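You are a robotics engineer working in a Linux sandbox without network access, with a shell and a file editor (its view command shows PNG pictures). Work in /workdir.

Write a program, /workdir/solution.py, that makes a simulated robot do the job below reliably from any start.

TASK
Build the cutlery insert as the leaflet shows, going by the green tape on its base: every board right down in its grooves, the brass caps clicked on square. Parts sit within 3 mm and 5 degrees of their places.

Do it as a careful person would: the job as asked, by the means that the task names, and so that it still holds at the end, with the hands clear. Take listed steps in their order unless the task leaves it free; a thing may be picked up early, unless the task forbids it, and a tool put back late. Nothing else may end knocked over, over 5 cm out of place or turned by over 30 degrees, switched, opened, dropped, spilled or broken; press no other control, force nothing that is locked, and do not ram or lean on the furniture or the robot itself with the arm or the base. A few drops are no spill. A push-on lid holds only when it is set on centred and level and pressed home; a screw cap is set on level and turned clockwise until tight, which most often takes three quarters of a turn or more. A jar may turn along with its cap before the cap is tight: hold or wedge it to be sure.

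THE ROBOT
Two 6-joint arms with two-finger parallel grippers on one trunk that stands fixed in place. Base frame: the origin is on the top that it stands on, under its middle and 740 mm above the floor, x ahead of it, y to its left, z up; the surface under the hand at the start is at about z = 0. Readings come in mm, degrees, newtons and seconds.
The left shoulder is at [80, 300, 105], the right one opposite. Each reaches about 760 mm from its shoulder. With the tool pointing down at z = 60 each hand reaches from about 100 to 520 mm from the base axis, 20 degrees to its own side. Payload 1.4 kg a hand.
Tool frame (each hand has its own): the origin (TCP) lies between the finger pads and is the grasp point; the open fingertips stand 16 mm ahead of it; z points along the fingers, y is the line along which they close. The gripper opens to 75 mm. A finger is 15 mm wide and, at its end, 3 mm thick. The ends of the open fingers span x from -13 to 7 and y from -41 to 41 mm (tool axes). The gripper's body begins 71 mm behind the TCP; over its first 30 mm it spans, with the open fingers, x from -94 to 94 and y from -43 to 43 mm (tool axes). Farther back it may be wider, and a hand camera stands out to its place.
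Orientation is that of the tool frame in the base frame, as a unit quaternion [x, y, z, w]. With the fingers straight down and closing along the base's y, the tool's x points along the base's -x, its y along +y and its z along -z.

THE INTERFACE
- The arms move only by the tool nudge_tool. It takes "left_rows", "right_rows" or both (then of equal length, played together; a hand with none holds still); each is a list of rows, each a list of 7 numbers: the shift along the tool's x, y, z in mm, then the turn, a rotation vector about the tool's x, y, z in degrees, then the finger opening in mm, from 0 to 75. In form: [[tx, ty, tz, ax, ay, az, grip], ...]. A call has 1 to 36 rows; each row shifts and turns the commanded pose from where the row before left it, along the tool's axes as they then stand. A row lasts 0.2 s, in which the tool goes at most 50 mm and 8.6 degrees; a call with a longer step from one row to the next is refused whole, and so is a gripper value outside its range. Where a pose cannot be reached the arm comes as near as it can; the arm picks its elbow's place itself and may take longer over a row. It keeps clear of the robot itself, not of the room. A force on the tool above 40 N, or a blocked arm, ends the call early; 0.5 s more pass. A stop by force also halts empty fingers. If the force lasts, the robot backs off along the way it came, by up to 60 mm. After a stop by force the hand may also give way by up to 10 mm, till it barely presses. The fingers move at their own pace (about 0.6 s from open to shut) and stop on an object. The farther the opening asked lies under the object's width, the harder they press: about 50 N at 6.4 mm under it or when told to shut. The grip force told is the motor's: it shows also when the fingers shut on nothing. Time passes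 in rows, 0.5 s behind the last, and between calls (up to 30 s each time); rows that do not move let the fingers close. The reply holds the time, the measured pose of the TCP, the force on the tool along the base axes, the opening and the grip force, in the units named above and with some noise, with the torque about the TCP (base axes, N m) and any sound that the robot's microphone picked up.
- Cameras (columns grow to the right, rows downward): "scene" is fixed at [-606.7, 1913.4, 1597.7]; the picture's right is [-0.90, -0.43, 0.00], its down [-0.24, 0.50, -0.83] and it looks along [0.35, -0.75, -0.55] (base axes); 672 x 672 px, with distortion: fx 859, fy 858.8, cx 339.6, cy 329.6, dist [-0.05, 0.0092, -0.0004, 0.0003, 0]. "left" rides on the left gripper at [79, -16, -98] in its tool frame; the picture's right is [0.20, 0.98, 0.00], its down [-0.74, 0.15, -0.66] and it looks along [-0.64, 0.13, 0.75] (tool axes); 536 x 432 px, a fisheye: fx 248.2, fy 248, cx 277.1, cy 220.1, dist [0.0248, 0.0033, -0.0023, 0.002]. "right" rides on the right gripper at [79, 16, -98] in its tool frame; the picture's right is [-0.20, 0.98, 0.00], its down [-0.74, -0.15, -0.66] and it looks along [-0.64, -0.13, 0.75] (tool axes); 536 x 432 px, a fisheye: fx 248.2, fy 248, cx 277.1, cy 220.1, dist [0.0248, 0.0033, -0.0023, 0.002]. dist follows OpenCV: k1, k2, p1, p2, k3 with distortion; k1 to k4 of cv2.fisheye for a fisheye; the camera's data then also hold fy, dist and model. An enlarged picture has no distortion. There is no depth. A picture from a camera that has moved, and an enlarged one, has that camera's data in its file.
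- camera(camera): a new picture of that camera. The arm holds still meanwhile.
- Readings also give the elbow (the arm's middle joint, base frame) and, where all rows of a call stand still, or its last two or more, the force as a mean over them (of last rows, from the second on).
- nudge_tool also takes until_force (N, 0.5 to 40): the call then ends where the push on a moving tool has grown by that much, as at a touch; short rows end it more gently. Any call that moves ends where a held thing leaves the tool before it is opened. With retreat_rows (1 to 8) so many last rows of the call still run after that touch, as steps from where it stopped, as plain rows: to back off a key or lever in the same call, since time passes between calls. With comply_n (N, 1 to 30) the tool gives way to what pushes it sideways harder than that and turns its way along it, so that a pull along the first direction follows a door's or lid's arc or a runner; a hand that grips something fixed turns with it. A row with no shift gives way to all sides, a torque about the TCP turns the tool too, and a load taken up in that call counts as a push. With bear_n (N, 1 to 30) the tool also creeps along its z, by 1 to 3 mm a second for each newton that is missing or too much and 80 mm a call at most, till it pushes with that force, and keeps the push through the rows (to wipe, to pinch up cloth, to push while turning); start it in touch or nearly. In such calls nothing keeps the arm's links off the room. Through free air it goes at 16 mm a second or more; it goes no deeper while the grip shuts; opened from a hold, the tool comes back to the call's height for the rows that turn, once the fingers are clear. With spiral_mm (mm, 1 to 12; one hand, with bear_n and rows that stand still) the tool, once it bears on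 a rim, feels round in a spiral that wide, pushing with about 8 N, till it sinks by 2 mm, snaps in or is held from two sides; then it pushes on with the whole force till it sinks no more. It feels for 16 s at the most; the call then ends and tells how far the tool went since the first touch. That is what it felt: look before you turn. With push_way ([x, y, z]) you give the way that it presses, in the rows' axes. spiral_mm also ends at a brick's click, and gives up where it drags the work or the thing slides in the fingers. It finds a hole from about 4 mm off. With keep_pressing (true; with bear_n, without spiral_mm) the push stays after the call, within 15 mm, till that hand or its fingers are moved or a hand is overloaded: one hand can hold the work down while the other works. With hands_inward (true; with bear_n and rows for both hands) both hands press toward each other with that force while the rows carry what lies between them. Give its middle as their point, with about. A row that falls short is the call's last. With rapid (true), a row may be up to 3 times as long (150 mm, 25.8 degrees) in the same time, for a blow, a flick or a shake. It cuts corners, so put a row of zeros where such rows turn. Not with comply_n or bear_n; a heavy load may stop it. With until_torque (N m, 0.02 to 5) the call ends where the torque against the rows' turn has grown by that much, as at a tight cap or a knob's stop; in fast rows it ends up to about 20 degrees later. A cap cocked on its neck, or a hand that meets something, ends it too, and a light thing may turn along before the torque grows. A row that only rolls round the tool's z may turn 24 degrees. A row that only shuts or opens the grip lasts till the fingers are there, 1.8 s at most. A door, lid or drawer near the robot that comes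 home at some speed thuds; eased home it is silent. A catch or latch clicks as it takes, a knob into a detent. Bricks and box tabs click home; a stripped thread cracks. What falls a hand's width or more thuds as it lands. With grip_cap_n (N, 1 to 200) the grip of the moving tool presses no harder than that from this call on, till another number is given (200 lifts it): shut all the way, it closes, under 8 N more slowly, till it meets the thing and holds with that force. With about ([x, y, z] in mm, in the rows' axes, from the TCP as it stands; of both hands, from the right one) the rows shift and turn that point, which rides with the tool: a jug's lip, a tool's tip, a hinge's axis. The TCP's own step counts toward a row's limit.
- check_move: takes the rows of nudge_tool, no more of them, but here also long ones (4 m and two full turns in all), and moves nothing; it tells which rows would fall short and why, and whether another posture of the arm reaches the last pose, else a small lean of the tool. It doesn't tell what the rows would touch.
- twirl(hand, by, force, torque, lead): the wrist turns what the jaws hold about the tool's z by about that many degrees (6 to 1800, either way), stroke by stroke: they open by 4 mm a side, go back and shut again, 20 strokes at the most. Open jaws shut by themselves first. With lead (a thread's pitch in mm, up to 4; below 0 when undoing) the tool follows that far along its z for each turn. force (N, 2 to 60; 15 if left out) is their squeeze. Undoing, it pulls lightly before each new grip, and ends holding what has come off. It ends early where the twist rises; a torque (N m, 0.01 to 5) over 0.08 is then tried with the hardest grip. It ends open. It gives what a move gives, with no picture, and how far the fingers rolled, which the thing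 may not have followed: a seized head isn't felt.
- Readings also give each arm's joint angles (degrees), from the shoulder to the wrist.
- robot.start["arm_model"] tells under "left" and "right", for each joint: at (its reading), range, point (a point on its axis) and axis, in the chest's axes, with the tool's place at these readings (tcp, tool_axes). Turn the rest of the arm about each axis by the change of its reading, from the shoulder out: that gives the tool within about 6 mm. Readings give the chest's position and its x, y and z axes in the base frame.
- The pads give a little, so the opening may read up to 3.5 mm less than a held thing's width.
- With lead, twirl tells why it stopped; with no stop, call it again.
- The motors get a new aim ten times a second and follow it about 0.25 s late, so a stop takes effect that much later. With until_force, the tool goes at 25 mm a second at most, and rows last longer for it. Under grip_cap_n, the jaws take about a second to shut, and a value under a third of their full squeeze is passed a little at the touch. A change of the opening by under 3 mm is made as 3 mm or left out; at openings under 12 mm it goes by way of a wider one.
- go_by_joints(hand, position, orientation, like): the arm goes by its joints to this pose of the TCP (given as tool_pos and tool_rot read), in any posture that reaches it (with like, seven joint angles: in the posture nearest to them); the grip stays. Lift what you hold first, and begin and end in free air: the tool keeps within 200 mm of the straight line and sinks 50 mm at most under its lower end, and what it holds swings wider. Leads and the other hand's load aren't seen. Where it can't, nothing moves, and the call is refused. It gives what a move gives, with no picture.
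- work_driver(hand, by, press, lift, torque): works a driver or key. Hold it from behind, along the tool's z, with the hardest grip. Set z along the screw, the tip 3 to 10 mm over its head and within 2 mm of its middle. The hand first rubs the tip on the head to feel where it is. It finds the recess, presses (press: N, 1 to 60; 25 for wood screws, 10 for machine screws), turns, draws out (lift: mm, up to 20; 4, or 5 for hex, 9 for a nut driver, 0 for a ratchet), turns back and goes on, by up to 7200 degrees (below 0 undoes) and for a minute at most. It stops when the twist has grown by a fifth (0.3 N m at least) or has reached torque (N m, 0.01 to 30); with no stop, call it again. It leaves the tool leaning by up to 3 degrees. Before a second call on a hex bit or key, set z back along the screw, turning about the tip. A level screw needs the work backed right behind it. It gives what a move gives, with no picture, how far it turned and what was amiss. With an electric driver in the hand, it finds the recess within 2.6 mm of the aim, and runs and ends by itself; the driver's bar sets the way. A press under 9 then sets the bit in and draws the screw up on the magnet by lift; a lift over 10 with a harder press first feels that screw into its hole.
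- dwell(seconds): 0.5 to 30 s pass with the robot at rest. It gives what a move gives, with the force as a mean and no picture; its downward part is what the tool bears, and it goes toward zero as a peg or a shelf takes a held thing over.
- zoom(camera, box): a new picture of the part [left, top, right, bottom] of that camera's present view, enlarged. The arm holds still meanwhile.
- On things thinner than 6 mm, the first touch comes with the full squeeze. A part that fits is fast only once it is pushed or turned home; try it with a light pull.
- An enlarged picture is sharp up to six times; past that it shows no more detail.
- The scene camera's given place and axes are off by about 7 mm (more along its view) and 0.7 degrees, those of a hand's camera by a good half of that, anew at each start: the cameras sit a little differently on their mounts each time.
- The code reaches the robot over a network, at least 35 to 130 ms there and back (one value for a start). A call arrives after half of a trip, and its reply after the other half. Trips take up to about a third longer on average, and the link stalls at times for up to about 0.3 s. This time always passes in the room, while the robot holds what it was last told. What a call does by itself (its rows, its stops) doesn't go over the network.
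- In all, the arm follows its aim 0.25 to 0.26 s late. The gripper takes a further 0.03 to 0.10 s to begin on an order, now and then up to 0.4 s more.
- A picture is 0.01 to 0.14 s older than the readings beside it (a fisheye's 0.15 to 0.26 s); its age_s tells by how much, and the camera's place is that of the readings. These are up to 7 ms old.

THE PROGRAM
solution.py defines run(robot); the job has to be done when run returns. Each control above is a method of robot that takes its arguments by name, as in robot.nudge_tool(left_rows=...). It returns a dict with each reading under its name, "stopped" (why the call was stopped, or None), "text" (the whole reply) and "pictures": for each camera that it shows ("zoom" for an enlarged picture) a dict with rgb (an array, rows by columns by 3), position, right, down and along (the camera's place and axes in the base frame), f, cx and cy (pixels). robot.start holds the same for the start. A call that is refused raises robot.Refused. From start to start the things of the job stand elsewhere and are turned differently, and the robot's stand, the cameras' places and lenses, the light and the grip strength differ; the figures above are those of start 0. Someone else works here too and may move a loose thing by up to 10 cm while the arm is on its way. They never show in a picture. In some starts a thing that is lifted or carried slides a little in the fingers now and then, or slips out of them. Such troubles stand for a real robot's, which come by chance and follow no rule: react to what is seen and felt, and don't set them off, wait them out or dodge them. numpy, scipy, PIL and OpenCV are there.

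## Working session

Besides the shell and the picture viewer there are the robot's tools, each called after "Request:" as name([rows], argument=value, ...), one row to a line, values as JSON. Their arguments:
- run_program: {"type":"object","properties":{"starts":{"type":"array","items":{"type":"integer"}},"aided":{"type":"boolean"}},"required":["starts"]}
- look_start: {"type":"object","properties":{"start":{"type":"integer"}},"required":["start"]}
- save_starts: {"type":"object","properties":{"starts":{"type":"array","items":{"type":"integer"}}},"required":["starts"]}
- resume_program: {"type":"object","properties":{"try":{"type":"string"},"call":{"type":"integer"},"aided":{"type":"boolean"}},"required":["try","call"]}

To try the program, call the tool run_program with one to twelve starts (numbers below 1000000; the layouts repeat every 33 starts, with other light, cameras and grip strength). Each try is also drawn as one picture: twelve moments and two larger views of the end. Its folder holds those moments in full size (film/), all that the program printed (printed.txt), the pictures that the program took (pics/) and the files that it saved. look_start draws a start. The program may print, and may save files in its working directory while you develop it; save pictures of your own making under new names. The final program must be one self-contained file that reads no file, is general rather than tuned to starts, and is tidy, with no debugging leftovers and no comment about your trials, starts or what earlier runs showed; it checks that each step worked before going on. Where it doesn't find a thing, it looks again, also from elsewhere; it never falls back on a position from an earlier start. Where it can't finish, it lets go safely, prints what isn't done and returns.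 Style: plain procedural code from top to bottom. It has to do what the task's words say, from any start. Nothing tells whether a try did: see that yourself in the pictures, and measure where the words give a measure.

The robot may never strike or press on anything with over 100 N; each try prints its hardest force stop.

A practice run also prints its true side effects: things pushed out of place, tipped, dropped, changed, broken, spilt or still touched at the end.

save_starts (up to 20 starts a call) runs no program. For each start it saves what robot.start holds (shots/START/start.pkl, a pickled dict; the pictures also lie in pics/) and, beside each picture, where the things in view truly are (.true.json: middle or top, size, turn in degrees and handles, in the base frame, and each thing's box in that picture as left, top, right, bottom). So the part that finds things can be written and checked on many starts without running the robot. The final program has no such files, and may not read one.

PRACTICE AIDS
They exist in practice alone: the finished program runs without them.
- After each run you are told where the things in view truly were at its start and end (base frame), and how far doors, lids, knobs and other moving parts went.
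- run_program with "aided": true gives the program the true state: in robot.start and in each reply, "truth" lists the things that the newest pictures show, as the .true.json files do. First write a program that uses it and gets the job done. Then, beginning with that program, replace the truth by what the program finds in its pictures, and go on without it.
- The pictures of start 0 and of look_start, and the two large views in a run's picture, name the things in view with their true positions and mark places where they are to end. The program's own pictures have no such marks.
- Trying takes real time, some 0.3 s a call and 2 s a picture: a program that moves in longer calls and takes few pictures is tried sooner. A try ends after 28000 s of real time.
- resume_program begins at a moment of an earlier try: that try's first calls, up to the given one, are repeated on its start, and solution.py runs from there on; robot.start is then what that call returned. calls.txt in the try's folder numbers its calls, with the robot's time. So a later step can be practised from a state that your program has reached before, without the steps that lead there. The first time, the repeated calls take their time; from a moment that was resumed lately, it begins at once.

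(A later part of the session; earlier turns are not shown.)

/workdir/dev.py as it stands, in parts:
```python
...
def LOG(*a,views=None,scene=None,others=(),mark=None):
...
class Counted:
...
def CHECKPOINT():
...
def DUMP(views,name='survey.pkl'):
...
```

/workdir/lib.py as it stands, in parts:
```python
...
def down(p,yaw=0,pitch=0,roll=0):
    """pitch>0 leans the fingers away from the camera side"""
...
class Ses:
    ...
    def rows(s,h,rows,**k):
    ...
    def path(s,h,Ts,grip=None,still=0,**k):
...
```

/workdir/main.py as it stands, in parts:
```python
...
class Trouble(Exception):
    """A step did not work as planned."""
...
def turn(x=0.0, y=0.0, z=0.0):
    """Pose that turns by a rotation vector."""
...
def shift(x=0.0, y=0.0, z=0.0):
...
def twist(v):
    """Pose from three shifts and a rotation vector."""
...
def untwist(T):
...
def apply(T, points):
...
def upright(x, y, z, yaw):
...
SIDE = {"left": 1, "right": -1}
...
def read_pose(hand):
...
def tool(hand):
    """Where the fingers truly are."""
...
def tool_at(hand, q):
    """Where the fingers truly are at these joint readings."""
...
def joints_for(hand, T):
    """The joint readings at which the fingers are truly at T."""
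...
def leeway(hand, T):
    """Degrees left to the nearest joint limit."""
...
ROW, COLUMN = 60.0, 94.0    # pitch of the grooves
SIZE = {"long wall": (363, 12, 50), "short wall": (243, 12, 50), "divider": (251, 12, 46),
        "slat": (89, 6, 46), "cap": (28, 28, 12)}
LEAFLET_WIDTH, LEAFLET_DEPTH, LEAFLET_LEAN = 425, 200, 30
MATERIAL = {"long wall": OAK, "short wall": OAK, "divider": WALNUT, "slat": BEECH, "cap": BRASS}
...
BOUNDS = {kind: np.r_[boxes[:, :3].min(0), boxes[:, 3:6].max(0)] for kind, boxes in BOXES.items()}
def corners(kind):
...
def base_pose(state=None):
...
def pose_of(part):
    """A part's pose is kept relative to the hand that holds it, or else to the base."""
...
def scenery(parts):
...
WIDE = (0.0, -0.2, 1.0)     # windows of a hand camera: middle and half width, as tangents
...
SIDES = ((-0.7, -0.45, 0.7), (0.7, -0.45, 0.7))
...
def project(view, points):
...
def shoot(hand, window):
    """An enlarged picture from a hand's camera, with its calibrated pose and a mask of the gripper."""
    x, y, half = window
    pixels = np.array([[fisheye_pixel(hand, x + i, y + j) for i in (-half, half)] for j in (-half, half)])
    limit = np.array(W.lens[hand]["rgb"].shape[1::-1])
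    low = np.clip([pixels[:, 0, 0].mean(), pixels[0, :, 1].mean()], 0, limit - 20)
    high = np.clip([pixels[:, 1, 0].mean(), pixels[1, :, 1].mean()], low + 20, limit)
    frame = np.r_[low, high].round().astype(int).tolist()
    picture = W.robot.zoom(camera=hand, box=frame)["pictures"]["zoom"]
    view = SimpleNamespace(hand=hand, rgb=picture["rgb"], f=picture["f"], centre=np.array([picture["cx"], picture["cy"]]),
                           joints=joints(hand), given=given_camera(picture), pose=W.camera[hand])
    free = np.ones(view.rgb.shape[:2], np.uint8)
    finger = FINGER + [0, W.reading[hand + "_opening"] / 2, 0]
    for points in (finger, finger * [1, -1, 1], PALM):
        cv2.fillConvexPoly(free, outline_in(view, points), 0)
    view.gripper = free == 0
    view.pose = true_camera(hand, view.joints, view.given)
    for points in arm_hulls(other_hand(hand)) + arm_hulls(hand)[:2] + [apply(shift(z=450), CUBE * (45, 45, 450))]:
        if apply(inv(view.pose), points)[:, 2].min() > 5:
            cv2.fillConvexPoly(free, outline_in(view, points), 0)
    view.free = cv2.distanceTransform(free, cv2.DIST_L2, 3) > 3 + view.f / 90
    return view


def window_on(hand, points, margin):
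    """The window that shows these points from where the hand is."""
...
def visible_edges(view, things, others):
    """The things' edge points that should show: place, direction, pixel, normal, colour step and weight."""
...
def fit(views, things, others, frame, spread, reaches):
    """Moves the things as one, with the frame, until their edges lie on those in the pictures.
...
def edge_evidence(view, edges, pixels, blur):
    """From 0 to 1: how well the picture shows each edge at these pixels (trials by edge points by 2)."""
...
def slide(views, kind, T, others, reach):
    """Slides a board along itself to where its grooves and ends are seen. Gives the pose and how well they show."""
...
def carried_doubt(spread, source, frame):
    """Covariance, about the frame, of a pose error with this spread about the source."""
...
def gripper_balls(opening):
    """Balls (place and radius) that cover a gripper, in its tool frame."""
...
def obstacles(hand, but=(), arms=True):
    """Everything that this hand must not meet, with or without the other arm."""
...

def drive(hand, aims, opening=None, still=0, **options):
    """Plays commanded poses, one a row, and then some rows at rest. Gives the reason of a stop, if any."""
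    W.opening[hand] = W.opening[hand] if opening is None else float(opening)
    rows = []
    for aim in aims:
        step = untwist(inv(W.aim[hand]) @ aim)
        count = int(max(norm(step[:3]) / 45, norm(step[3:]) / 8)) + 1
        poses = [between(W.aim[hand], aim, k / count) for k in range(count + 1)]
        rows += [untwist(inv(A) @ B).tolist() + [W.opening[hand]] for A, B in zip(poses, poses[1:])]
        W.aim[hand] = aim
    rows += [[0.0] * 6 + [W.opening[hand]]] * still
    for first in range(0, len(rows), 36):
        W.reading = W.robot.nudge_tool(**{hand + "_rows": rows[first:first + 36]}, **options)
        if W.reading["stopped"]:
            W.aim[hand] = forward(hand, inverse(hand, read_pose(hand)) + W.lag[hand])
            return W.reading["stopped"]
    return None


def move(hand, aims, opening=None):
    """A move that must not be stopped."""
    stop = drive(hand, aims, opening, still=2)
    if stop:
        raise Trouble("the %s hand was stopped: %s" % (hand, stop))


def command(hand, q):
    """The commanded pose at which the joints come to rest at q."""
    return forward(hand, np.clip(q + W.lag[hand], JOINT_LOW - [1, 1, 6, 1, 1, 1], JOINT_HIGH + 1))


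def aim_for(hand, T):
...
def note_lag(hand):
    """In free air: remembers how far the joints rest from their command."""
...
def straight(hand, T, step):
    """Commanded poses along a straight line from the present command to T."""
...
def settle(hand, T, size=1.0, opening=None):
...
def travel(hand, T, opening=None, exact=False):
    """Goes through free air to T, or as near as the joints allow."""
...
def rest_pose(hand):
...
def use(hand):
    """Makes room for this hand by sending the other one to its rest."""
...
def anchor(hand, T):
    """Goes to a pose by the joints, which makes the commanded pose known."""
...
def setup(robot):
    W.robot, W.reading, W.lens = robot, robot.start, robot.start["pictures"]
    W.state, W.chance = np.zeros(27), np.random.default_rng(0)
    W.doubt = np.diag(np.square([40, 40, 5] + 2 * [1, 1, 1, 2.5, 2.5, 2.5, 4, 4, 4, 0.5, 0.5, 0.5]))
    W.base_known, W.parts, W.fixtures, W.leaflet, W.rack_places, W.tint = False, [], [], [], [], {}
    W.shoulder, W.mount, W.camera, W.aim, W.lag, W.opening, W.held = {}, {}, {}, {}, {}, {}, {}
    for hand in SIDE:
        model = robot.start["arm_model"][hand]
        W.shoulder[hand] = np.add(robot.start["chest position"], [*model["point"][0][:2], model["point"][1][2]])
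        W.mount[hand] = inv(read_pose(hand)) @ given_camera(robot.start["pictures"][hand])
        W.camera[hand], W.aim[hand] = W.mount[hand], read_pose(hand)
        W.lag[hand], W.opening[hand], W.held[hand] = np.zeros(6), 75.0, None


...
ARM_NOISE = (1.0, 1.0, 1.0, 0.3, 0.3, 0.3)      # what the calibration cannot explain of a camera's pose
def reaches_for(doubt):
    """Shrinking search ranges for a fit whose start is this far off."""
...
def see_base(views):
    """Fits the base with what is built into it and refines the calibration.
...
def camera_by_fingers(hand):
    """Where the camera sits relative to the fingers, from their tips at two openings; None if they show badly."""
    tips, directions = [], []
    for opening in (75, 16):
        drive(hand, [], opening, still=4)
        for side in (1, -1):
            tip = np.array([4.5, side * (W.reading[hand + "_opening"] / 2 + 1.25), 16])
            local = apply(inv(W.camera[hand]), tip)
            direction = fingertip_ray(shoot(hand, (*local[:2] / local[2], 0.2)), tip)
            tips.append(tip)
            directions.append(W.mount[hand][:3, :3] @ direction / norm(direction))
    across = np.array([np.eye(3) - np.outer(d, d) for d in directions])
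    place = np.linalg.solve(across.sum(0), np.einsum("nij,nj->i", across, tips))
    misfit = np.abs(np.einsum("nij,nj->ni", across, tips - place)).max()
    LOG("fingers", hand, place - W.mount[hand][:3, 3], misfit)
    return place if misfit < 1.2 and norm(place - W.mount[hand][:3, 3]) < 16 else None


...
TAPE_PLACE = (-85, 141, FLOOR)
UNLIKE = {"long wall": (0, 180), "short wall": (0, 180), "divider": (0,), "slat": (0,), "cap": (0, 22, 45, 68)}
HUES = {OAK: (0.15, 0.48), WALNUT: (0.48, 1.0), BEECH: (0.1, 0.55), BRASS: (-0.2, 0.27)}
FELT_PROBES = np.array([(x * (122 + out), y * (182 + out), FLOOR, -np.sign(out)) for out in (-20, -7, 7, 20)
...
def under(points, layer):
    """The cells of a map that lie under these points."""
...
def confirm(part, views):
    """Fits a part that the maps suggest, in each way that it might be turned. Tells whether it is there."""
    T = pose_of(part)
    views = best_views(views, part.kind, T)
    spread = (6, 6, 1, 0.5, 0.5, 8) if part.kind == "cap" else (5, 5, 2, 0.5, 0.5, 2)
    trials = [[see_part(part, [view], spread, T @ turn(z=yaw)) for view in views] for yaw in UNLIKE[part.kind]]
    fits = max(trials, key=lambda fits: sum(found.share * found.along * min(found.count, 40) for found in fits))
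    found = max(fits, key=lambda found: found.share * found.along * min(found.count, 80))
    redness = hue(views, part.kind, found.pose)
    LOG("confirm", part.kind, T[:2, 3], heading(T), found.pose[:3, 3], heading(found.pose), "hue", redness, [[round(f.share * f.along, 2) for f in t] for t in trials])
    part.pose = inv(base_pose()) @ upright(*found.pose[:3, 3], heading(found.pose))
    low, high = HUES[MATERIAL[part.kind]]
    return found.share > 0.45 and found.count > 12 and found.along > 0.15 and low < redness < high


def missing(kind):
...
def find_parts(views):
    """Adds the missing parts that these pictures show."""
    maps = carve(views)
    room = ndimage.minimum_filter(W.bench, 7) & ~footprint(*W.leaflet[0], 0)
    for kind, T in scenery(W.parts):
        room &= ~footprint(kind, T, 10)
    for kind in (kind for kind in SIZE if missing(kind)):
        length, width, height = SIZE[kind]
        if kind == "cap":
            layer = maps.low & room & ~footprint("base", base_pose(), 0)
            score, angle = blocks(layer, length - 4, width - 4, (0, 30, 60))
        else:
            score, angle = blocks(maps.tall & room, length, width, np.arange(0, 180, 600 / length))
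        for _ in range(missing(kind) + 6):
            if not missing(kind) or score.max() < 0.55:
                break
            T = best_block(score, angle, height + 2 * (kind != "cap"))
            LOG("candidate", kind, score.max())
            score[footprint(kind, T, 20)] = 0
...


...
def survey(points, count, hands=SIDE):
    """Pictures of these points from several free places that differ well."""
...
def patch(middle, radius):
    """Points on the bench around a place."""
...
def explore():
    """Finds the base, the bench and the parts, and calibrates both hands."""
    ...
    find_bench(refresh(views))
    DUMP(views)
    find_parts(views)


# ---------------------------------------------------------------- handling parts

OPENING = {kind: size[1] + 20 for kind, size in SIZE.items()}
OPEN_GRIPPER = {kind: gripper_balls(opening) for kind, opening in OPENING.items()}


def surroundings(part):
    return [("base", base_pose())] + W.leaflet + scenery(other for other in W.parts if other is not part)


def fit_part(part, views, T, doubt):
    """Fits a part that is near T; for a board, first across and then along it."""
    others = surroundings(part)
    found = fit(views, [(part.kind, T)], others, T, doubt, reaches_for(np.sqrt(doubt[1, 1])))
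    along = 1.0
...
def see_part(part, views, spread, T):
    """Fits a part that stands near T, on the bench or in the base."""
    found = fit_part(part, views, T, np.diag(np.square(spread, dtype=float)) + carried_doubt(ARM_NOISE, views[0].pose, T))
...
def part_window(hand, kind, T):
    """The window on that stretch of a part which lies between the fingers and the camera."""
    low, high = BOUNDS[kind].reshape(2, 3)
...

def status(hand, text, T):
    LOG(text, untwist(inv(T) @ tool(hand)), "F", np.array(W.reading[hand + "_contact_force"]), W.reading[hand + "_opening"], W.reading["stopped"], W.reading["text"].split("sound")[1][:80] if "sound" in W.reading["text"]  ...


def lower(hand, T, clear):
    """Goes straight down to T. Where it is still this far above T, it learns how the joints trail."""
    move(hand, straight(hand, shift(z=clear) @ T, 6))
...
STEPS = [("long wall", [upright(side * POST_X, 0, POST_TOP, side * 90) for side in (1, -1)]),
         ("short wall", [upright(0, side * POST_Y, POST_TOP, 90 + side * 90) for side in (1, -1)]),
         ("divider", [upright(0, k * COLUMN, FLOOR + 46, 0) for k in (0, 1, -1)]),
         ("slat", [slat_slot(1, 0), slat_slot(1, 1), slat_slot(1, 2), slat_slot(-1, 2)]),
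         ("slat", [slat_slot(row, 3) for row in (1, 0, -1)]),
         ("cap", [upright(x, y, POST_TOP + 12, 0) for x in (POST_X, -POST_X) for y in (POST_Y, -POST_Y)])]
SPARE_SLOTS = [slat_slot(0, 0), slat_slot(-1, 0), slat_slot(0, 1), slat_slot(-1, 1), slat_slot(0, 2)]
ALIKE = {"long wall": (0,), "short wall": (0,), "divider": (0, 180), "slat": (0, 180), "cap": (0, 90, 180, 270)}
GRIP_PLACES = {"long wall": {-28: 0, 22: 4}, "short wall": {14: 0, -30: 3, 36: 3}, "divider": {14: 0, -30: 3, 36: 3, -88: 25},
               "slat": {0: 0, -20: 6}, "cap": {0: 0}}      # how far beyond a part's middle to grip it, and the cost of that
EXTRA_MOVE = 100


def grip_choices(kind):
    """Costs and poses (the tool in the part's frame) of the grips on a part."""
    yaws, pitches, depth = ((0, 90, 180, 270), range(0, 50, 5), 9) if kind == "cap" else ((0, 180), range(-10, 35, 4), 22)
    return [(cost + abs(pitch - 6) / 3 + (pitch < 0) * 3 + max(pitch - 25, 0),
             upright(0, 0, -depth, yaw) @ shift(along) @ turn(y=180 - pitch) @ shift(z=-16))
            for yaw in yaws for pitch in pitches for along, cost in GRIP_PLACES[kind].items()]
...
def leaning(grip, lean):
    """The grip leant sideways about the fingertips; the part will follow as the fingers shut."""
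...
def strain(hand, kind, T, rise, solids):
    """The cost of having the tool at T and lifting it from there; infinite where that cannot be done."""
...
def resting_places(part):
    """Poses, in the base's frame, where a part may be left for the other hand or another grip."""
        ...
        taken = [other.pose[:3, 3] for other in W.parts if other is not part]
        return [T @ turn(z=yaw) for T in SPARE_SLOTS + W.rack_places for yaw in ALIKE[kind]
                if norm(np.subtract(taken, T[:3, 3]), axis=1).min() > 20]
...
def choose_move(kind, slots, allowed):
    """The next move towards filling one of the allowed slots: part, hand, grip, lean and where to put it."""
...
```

```bash
cd /workdir && cat > src/60_handle.py <<'E'


# ---------------------------------------------------------------- seeing parts from close by

def surroundings(part):
    return [("base", base_pose())] + W.leaflet + scenery(other for other in W.parts if other is not part)


def fit_part(part, views, T, doubt, off):
    """Fits a part that is about this far off T; a board first across and then along itself."""
    others = surroundings(part)
    found = fit(views, [(part.kind, T)], others, T, doubt, reaches_for(off))
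    along = found.share
    if part.kind != "cap":
        T, along = slide(views, part.kind, found.pose, others, 2 + 3 * off)
        found = fit(views, [(part.kind, T)], others, T, doubt, (2, 1.5, 1))
    found.along, found.quality = along, found.share * (0.3 + 0.7 * along) * min(1, found.count / 15)
    return found


def see_part(part, views, spread, T):
    """Fits a part that stands near T, on the bench or in the base."""
    doubt = np.diag(np.square(spread, dtype=float)) + carried_doubt(ARM_NOISE, views[0].pose, T)
    found = fit_part(part, views, T, doubt, np.sqrt(doubt[1, 1]))
    LOG("part", part.kind, found, found.along, untwist(inv(T) @ found.pose), views=views, scene=[(part.kind, found.pose)], others=surroundings(part))
    return found


def part_window(hand, part):
    """The window on that stretch of a part which lies between the fingers and the camera."""
    T = pose_of(part)
    low, high = BOUNDS[part.kind].reshape(2, 3)
    ends = np.clip(apply(inv(T) @ tool(hand), [(-25, 0, 20), (105, 0, 0)])[:, 0], low[0], high[0])
    return window_on(hand, apply(T, list(itertools.product(ends, (low[1], high[1]), (0, low[2])))), 14)


def locate(hand, part, spread, variants):
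    """Finds a standing part near its known pose, or one of these variants of it. Gives how far it was off."""
    T = pose_of(part)
    views = [shoot(hand, WIDE), shoot(hand, part_window(hand, part))]
    fits = [see_part(part, views, spread, T @ variant) for variant in variants]
    found = fits[np.argmax([found.quality + 0.05 * (found is fits[0]) for found in fits])]
    if found.quality < 0.35:
        raise Trouble(lose(part, "a %s is not where it was" % part.kind))
    for other in W.parts:
        if other.kind == part.kind and norm((pose_of(other) - found.pose)[:2, 3]) < 15 and other is not part:
            raise Trouble(lose(part, "a %s was counted twice" % part.kind))
    pose = min((found.pose @ turn(z=yaw) for yaw in ALIKE[part.kind]), key=lambda pose: norm(untwist(inv(T) @ pose)[3:]))
    part.pose = inv(base_pose()) @ pose
    return untwist(inv(T) @ pose)


def slips(hand, view):
    """The likeliest poses of the held part, if it has slid or turned between the pads."""
    part, pads = W.held[hand], tool(hand) @ shift(z=8)
    T = pose_of(part)
    edges = visible_edges(view, [(part.kind, T)], surroundings(part))
    if len(edges.points) < 4:
        return []
    trials = np.array(list(itertools.product(np.arange(-12, 12.1, 1.2), np.arange(-6, 16, 1.5), np.arange(-18, 18.1, 1.5))))
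    x, z, angle = trials.T[:, :, None]
    local, angle = apply(inv(pads), edges.points), np.radians(angle)
    moved = np.stack([local[:, 0] * np.cos(angle) + local[:, 2] * np.sin(angle) + x, local[:, 1] + 0 * x,
                      local[:, 2] * np.cos(angle) - local[:, 0] * np.sin(angle) + z], axis=-1)
    across = np.abs(edges.steps @ T[:3, 0]) < 0.1
    score = edge_evidence(view, edges, project(view, apply(pads, moved)), 3) @ (edges.weights * (1 + across))
    poses = []
    for _ in range(3):
        x, z, angle = best = trials[score.argmax()]
        poses.append(pads @ shift(x, 0, z) @ turn(y=angle) @ inv(pads) @ T)
        score[norm((trials - best) / (3, 5, 6), axis=1) < 1] = -np.inf
    return poses


def see_held(hand, views):
    """Measures how the part sits in the fingers; the first view is the one made for that."""
    part = W.held[hand]
    T = pose_of(part)
    doubt = carried_doubt((1.5, 0.6, 1.5, 0.5, 1.5, 0.5), tool(hand), T)
    fits = [fit_part(part, views, start, doubt, 1) for start in [T] + slips(hand, views[0])]
    found = fits[np.argmax([found.quality + 0.04 * (found is fits[0]) for found in fits])]
    LOG("held", part.kind, found, found.along, untwist(inv(T) @ found.pose), [round(f.quality, 2) for f in fits], views=views, scene=[(part.kind, found.pose)], others=surroundings(part))
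    if found.quality > 0.25:
        part.pose = inv(tool(hand)) @ found.pose
    return found.quality


# ---------------------------------------------------------------- picking up and putting down

OPENING = {kind: size[1] + 20 for kind, size in SIZE.items()}
OPEN_GRIPPER = {kind: gripper_balls(opening) for kind, opening in OPENING.items()}
STIFFNESS = np.array([80, 80, 80, 9, 9, 9])     # of the joints, in N m per radian
GROOVE_DEPTH, PEG_HEIGHT = 50, 8


def lose(part, why):
    """Strikes a part from those that are known, so that it is searched for."""
    W.lost_at = pose_of(part)[:3, 3]
    W.parts = [other for other in W.parts if other is not part]
    W.held = {hand: None if held is part else held for hand, held in W.held.items()}
    return why


def check_grip(hand):
    part = W.held[hand]
    if abs(W.reading[hand + "_opening"] - SIZE[part.kind][1] + 0.7) > 3.2:
        raise Trouble(lose(part, "a %s is not in the fingers" % part.kind))


def pressing(hand, T, force):
    """The commanded pose at which the hand, held up at T, pushes straight down with this force."""
    q = joints_for(hand, T)
    levers = np.array([tool_at(hand, q + step)[2, 3] - tool_at(hand, q)[2, 3] for step in np.eye(6)]) / np.radians(1000)
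    return command(hand, q - np.degrees(force * levers / STIFFNESS))


def rise(hand, by, opening=None):
    move(hand, straight(hand, shift(z=by) @ tool(hand), 10), opening)


def pick(hand, part, grip, lean):
    kind = part.kind
    reach = leaning(grip, lean)
    travel(hand, shift(z=70) @ pose_of(part) @ reach, OPENING[kind], exact=True)
    change = locate(hand, part, (7, 7, 2, 1, 1, 8 if kind == "cap" else 3), VARIANTS[kind])
    if norm(change[:3]) > 25 or norm(change[3:]) > 12:
        raise Trouble("a %s stands otherwise than was planned for" % kind)
    for _ in range(2):
        settle(hand, shift(z=32) @ pose_of(part) @ reach, 0.6)
        if norm(locate(hand, part, (2, 2, 1, 0.5, 0.5, 1), [np.eye(4)])[:2]) < 4:
            break
    part.tries += 1
    T = pose_of(part) @ reach
    move(hand, straight(hand, shift(z=12) @ T, 6))
    note_lag(hand)
    move(hand, straight(hand, T, 4))
    status(hand, "down", T)
    away = untwist(inv(pose_of(part)) @ tool(hand) @ inv(reach))
    if away[2] > (4 if kind == "cap" else 9):
        raise Trouble("the fingers did not get down beside a %s" % kind)
    closing = grip[:3, 1]
    away[:3] -= closing * (away[:3] @ closing)
    away[3:] = closing * (away[3:] @ closing)
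    move(hand, [], 0)
    status(hand, "shut", T)
    part.pose, part.parked, W.held[hand] = inv(twist(away) @ grip), False, part
    check_grip(hand)
    move(hand, straight(hand, shift(z=SIZE[kind][2] + 25) @ T, 10))
    check_grip(hand)
    see_held(hand, [shoot(hand, part_window(hand, part))])


def feet(part, seat):
    """How far the lower corners of a part are from those of its seat, along the seat's axes."""
    points = corners(part.kind)[::2]
    return apply(inv(seat) @ pose_of(part), points) - points


def line_up(hand, place, height):
    """Brings the held part to this height over its place, as the camera sees both. Gives the pose of that place."""
    part = W.held[hand]
    for count in range(5):
        views = [shoot(hand, window) for window in (part_window(hand, part), *SIDES)]
        see_held(hand, views)
        base = see_base(views)
        seat = (base_pose() if base is None else base) @ place
        off = np.abs(feet(part, shift(z=height) @ seat)).max(0)
        LOG("off", off, untwist(inv(seat) @ pose_of(part)))
        if max(off[:2]) < 0.8 + 0.2 * count and off[2] < 4:
            break
        if leeway(hand, seat @ inv(part.pose)) < -3:
            raise Trouble("a %s has turned too far in the fingers" % part.kind)
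        settle(hand, shift(z=height) @ seat @ inv(part.pose), 0.6)
        check_grip(hand)
    return seat


def sunk_to(hand, seat):
    """The height of the held part's highest corner over its seat."""
    check_grip(hand)
    see_held(hand, [shoot(hand, part_window(hand, W.held[hand]))])
    LOG("sunk", feet(W.held[hand], seat)[:, 2])
    return feet(W.held[hand], seat)[:, 2].max()


def feel_in(hand, seat, entry, sway):
    """Lowers the held part to the mouth of its grooves, sways it there and lowers it on. Tells whether it went in."""
    part = W.held[hand]
    yaw = np.degrees(2 * sway / max(SIZE[part.kind][0], 150))
    mouth = entry - (4 if part.kind == "cap" else 7)
    steps = [(0, 0, entry + 2, 0), (0, 0, entry - 2, 0), (0, 0, mouth, 0)]
    steps += [(x * sway, y * sway, mouth, a * yaw) for x, y, a in
              ((0, 1, 0), (0, -1, 0), (1, 0, 1), (-1, 0, -1), (-0.7, 0.7, 0.7), (0.7, -0.7, -0.7), (0, 0.3, 0))]
    steps += [(0, 0, mouth - 4, 0), (0, 0, mouth - 7, 0)]
    move(hand, [aim_for(hand, seat @ upright(*step) @ inv(part.pose)) for step in steps])
    status(hand, "felt", seat @ shift(z=mouth - 7) @ inv(part.pose))
    return sunk_to(hand, seat) < mouth + 0.5


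def push_home(hand, seat):
    """Takes a board down its grooves, with more force if it sticks. Tells whether it is right down."""
    part = W.held[hand]
    T = seat @ inv(part.pose)
    for force in (4, 10, 18):
        move(hand, straight(hand, T, 5)[:-1] + [pressing(hand, T, force)] if force == 4 else [pressing(hand, T, force)])
        status(hand, "home", T)
        height = sunk_to(hand, seat)
        if height < 3 or height > 35:
            break
    move(hand, [aim_for(hand, tool(hand))])
    return height < 5


def click(hand, seat):
    """Presses a cap ever harder until it is heard to snap on."""
    T = seat @ inv(W.held[hand].pose)
    W.heard = ""
    for force in range(8, 48, 4):
        move(hand, [pressing(hand, T, force - 2), pressing(hand, T, force)])
        status(hand, "press %d" % force, T)
        if "snap" in W.heard or norm(W.reading[hand + "_contact_force"]) > 32 or norm((tool(hand) - T)[:3, 3]) > 12:
            break
    move(hand, straight(hand, T, 10))
    return "snap" in W.heard


def let_go(hand, T):
    """Opens the fingers on a part that stands at T and rises clear of it."""
    part = W.held[hand]
    move(hand, [], OPENING[part.kind])
    part.pose, W.held[hand] = inv(base_pose()) @ T, None
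    rise(hand, 60)


def insert(hand, place):
    """Puts the held part into the grooves or onto the peg at this place of the base, and checks that it sits."""
    part = W.held[hand]
    entry = PEG_HEIGHT if part.kind == "cap" else GROOVE_DEPTH
    travel(hand, shift(z=max(entry, 30) + 22) @ base_pose() @ place @ inv(part.pose), exact=True)
    check_grip(hand)
    for sway in (1.5, 2.5, 3.5, 4.5):
        seat = line_up(hand, place, entry + 7)
        if feel_in(hand, seat, entry, sway) and (click if part.kind == "cap" else push_home)(hand, seat):
            break
        LOG("RETRY")
        move(hand, straight(hand, shift(z=entry + 16 - feet(part, seat)[:, 2].min()) @ tool(hand), 8))
    else:
        raise Trouble("a %s does not go into its place" % part.kind)
    let_go(hand, seat)
    views = [shoot(hand, window) for window in (part_window(hand, part), *SIDES)]
    base = see_base(views)
    seat = (base_pose() if base is None else base) @ place
    found = see_part(part, views, (1, 1, 2, 0.5, 1, 0.5), seat)
    part.pose = inv(base_pose()) @ found.pose
    off = np.abs(feet(part, seat)).max(0)
    LOG("check", off, found.quality)
    if found.quality < 0.3:
        raise Trouble(lose(part, "a %s is not to be seen in its place" % part.kind))
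    if max(off) > 3.5 and part.kind != "cap":
        raise Trouble("a %s is not right down" % part.kind)
    part.pose = place


def stand(hand, place):
    """Leaves the held part standing at this place, on the felt or the bench."""
    part = W.held[hand]
    travel(hand, shift(z=70) @ base_pose() @ place @ inv(part.pose), exact=True)
    check_grip(hand)
    seat = line_up(hand, place, 14)
    T = seat @ inv(part.pose)
    move(hand, straight(hand, shift(z=-1) @ T, 4))
    for force in (1.5, 3):
        move(hand, [pressing(hand, shift(z=-2) @ T, force)])
    status(hand, "stand", T)
    move(hand, [aim_for(hand, shift(z=-1) @ tool(hand))])
    let_go(hand, seat)
E
python - <<'E'
s=open('/workdir/src/40_motion.py').read()
a=s.index("    for first in range(0, len(rows), 36):");b=s.index("def command(hand, q):")
s=s[:a]+'''    for first in range(0, len(rows), 36):
        W.reading = W.robot.nudge_tool(**{hand + "_rows": rows[first:first + 36]})
        W.heard += W.reading["text"].partition("heard:")[2]
        if W.reading["stopped"]:
            LOG("STOP", W.reading["text"][:300].replace("\\n", "|"), W.reading["text"].partition("heard:")[2], W.reading[hand + "_opening"])
            W.aim[hand], W.lag[hand] = read_pose(hand), np.zeros(6)
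            raise Trouble("the %s hand was stopped: %s" % (hand, W.reading["stopped"]))


'''+s[b:]
s=s.replace('''def drive(hand, aims, opening=None, still=0, **options):
    """Plays commanded poses, one a row, and then some rows at rest. Gives the reason of a stop, if any."""''','''def move(hand, aims, opening=None):
    """Plays commanded poses, one a row, and then some rows at rest."""''')
s=s.replace("[W.opening[hand]]] * still","[W.opening[hand]]] * (2 if aims else 4)")
s=s.replace("    W.state, W.chance =","    W.heard, W.lost_at = \"\", None\n    W.state, W.chance =")
s=s.replace("W.leaflet, W.rack_places, W.tint = False, [], [], [], [], {}","W.leaflet, W.tint = False, [], [], [], {}")
open('/workdir/src/40_motion.py','w').write(s)
s=open('/workdir/src/50_calibrate.py').read()
s=s.replace("drive(hand, [], opening, still=4)","move(hand, [], opening)")
open('/workdir/src/50_calibrate.py','w').write(s)
s=open('/workdir/src/55_find.py').read()
s=s.replace('''UNLIKE = {"long wall": (0, 180), "short wall": (0, 180), "divider": (0,), "slat": (0,), "cap": (0, 22, 45, 68)}
''','')
s=s.replace('''T @ turn(z=yaw)) for view in views] for yaw in UNLIKE[part.kind]]
    fits = max(trials, key=lambda fits: sum(found.share * found.along * min(found.count, 40) for found in fits))
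    found = max(fits, key=lambda found: found.share * found.along * min(found.count, 80))
''','''T @ turn(z=yaw)) for view in views] for yaw in UNLIKE[part.kind]]
    fits = max(trials, key=lambda fits: sum(found.quality for found in fits))
    found = max(fits, key=lambda found: found.quality * min(found.count, 80))
''')
s=s.replace("[[round(f.share * f.along, 2) for f in t] for t in trials]","[[round(f.quality, 2) for f in t] for t in trials]")
s=s.replace("return found.share > 0.45 and found.count > 12 and found.along > 0.15 and low < redness < high","return found.quality > 0.28 and low < redness < high")
s=s.replace('''    DUMP(views)
    find_parts(views)
''','''    DUMP(views)
    find_parts(views)


def search(kinds):
    """Looks for missing parts: first where one was last seen, then wherever the bench is not known to be bare."""
    everywhere = patch((0, 0), 2000)
    places = [(everywhere[~under(everywhere, W.bare)], 10), (everywhere, 14), (everywhere, 20)]
    if W.lost_at is not None:
        places = [(patch(W.lost_at, 170), 4), (patch(W.lost_at, 350), 7)] + places[1:]
    for points, count in places:
        if any(missing(kind) for kind in kinds):
            LOG("search", kinds, W.lost_at, count)
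            views = survey(points, count)
            DUMP(views, "search%d.pkl" % W.reading["t"])
            find_parts(views)
    W.lost_at = None
''')
s=s.replace('''    for kind in (kind for kind in SIZE if missing(kind)):''','''    for kind in (kind for kind in SIZE if missing(kind) > 0):''')
open('/workdir/src/55_find.py','w').write(s)
s=open('/workdir/src/20_parts.py').read()
s=s.replace('''LEAFLET_WIDTH, LEAFLET_DEPTH''','''ALIKE = {"long wall": (0,), "short wall": (0,), "divider": (0, 180), "slat": (0, 180), "cap": (0, 90, 180, 270)}
UNLIKE = {"long wall": (0, 180), "short wall": (0, 180), "divider": (0,), "slat": (0,), "cap": (0, 22, 45, 68)}
MISTAKEN = {"long wall": (0, COLUMN, -COLUMN), "short wall": (0, ROW, -ROW), "divider": (0, ROW, -ROW), "slat": (0,), "cap": (0,)}
VARIANTS = {kind: [upright(x, 0, 0, yaw) for x in MISTAKEN[kind] for yaw in UNLIKE[kind]] for kind in SIZE}
LEAFLET_WIDTH, LEAFLET_DEPTH''',1)
open('/workdir/src/20_parts.py','w').write(s)
s=open('/workdir/src/70_plan.py').read()
s=s.replace('''ALIKE = {"long wall": (0,), "short wall": (0,), "divider": (0, 180), "slat": (0, 180), "cap": (0, 90, 180, 270)}
''','')
s=s.replace("SPARE_SLOTS + W.rack_places","SPARE_SLOTS")
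s=s.replace('''    yaws, pitches, depth = ((0, 90, 180, 270), range(0, 50, 5), 9) if kind == "cap" else ((0, 180), range(-10, 35, 4), 22)
''','''    yaws, pitches = ((0, 90, 180, 270), range(0, 50, 5)) if kind == "cap" else ((0, 180), range(-10, 35, 4))
''').replace("upright(0, 0, -depth, yaw) @ shift(along)","upright(0, 0, pitch / 13 - 8 if kind == \"cap\" else -22, yaw) @ shift(along)")
open('/workdir/src/70_plan.py','w').write(s)
s=open('/workdir/dev.py').read()
s+='''
def status(hand, text, T):
    W=M.W
    LOG(text, M.untwist(M.inv(T) @ M.tool(hand)), "F", np.array(W.reading[hand + "_contact_force"]), W.reading[hand + "_opening"], W.reading["text"].partition("heard:")[2])
M.status=status
'''
open('/workdir/dev.py','w').write(s)
E
cat > src/90_run.py <<'E'


# ---------------------------------------------------------------- the job

def open_slots(kind, first):
    """The empty slots of this kind, from the given step on."""
    filled = [part.slot for part in W.parts]
    return [(step, k) for step in range(first, len(STEPS)) for k in range(len(STEPS[step][1]))
            if STEPS[step][0] == kind and (step, k) not in filled]


def advance(step):
    """Moves one part towards a slot of this step."""
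    kind = STEPS[step][0]
    search([kind])
    slots = open_slots(kind, step)
    plan = choose_move(kind, [STEPS[s][1][k] for s, k in slots], sum(s == step for s, _ in slots))
    use(plan.hand)
    pick(plan.hand, plan.part, plan.grip, plan.lean)
    if plan.slot is None and kind != "slat":
        stand(plan.hand, plan.place)
    else:
        insert(plan.hand, plan.place)
    plan.part.slot, plan.part.parked = (None, True) if plan.slot is None else (slots[plan.slot], False)


def recover():
    """After a mishap: brings both hands into free air, and puts down what they still hold."""
    for hand in SIDE:
        part = W.held[hand]
        if part and W.reading[hand + "_opening"] < SIZE[part.kind][1] - 3.9:
            lose(part, None)
        if not W.held[hand] and W.opening[hand] < 20:
            move(hand, [], 26)
        if tool(hand)[2, 3] < 125:
            rise(hand, 130 - tool(hand)[2, 3])
        anchor(hand, tool(hand))
        if W.held[hand]:
            solids = obstacles(hand, arms=False)
            place = min(resting_places(part), key=lambda T: strain(hand, part.kind, base_pose() @ T @ inv(part.pose), 50, solids))
            (insert if part.kind == "slat" else stand)(hand, place)


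def build():
    troubles = 0
    for step, (kind, _) in enumerate(STEPS):
        while any(s == step for s, _ in open_slots(kind, step)):
            CHECKPOINT()
            try:
                advance(step)
            except Trouble as trouble:
                print(trouble)
                LOG("TROUBLE", trouble)
                troubles += 1
                if troubles > 8:
                    raise
                recover()
E
cat > solution.py <<'E'
import sys; sys.path.insert(0,'/workdir')
import main,pickle
from main import *
import dev
from dev import LOG
def run(robot):
    dev.SAVE[0]=False
    setup(dev.Counted(robot))
    explore()
    dev.SAVE[0]=True
    search(SIZE)
    build()
    for h in SIDE: travel(h,rest_pose(h))
E
sh build.sh; python -m pyflakes main.py 2>/dev/null | grep -v -E "LOG|status|CHECKP|DUMP"; python /tmp/t6.py 016_start10 016_start17 016_start7
```

```text
016_start10 18s {} lo18/1 lo16/3 sh20/2 sh23/2 di9/3 di27/2 di8/3 sl15/2 sl14/2 sl14/2 sl13/2 sl13/2 sl14/2 sl15/1 ca581/20 ca633/44 ca29/1 ca27/0
016_start17 17s {} lo4/0 lo4/0 sh4/0 sh4/1 di12/0 di11/0 di6/0 sl11/1 sl11/1 sl11/1 sl11/1 sl12/1 sl11/1 sl14/1 ca647/39 ca8/0 ca4/0 ca667/24
016_start7 20s {} lo8/1 lo8/0 sh13/0 sh8/1 di3/0 di4/1 di11/2 sl6/2 sl2/0 sl2/0 sl5/1 sl4/1 sl4/1 sl6/0 ca10/2 ca612/17 ca12/1 ca552/45
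```

```bash
cd /workdir && wc -l src/*.py dev.py solution.py && cat solution.py && cat build.sh
```

```text
  152 src/10_head.py
  108 src/20_parts.py
  225 src/30_vision.py
   73 src/35_space.py
  148 src/40_motion.py
  102 src/50_calibrate.py
  307 src/55_find.py
  276 src/60_handle.py
  113 src/70_plan.py
   57 src/90_run.py
   51 dev.py
   13 solution.py
 1625 total
import sys; sys.path.insert(0,'/workdir')
import main,pickle
from main import *
import dev
from dev import LOG
def run(robot):
    dev.SAVE[0]=False
    setup(dev.Counted(robot))
    explore()
    dev.SAVE[0]=True
    search(SIZE)
    build()
    for h in SIDE: travel(h,rest_pose(h))
cd /workdir; cat src/*.py > main.py
```

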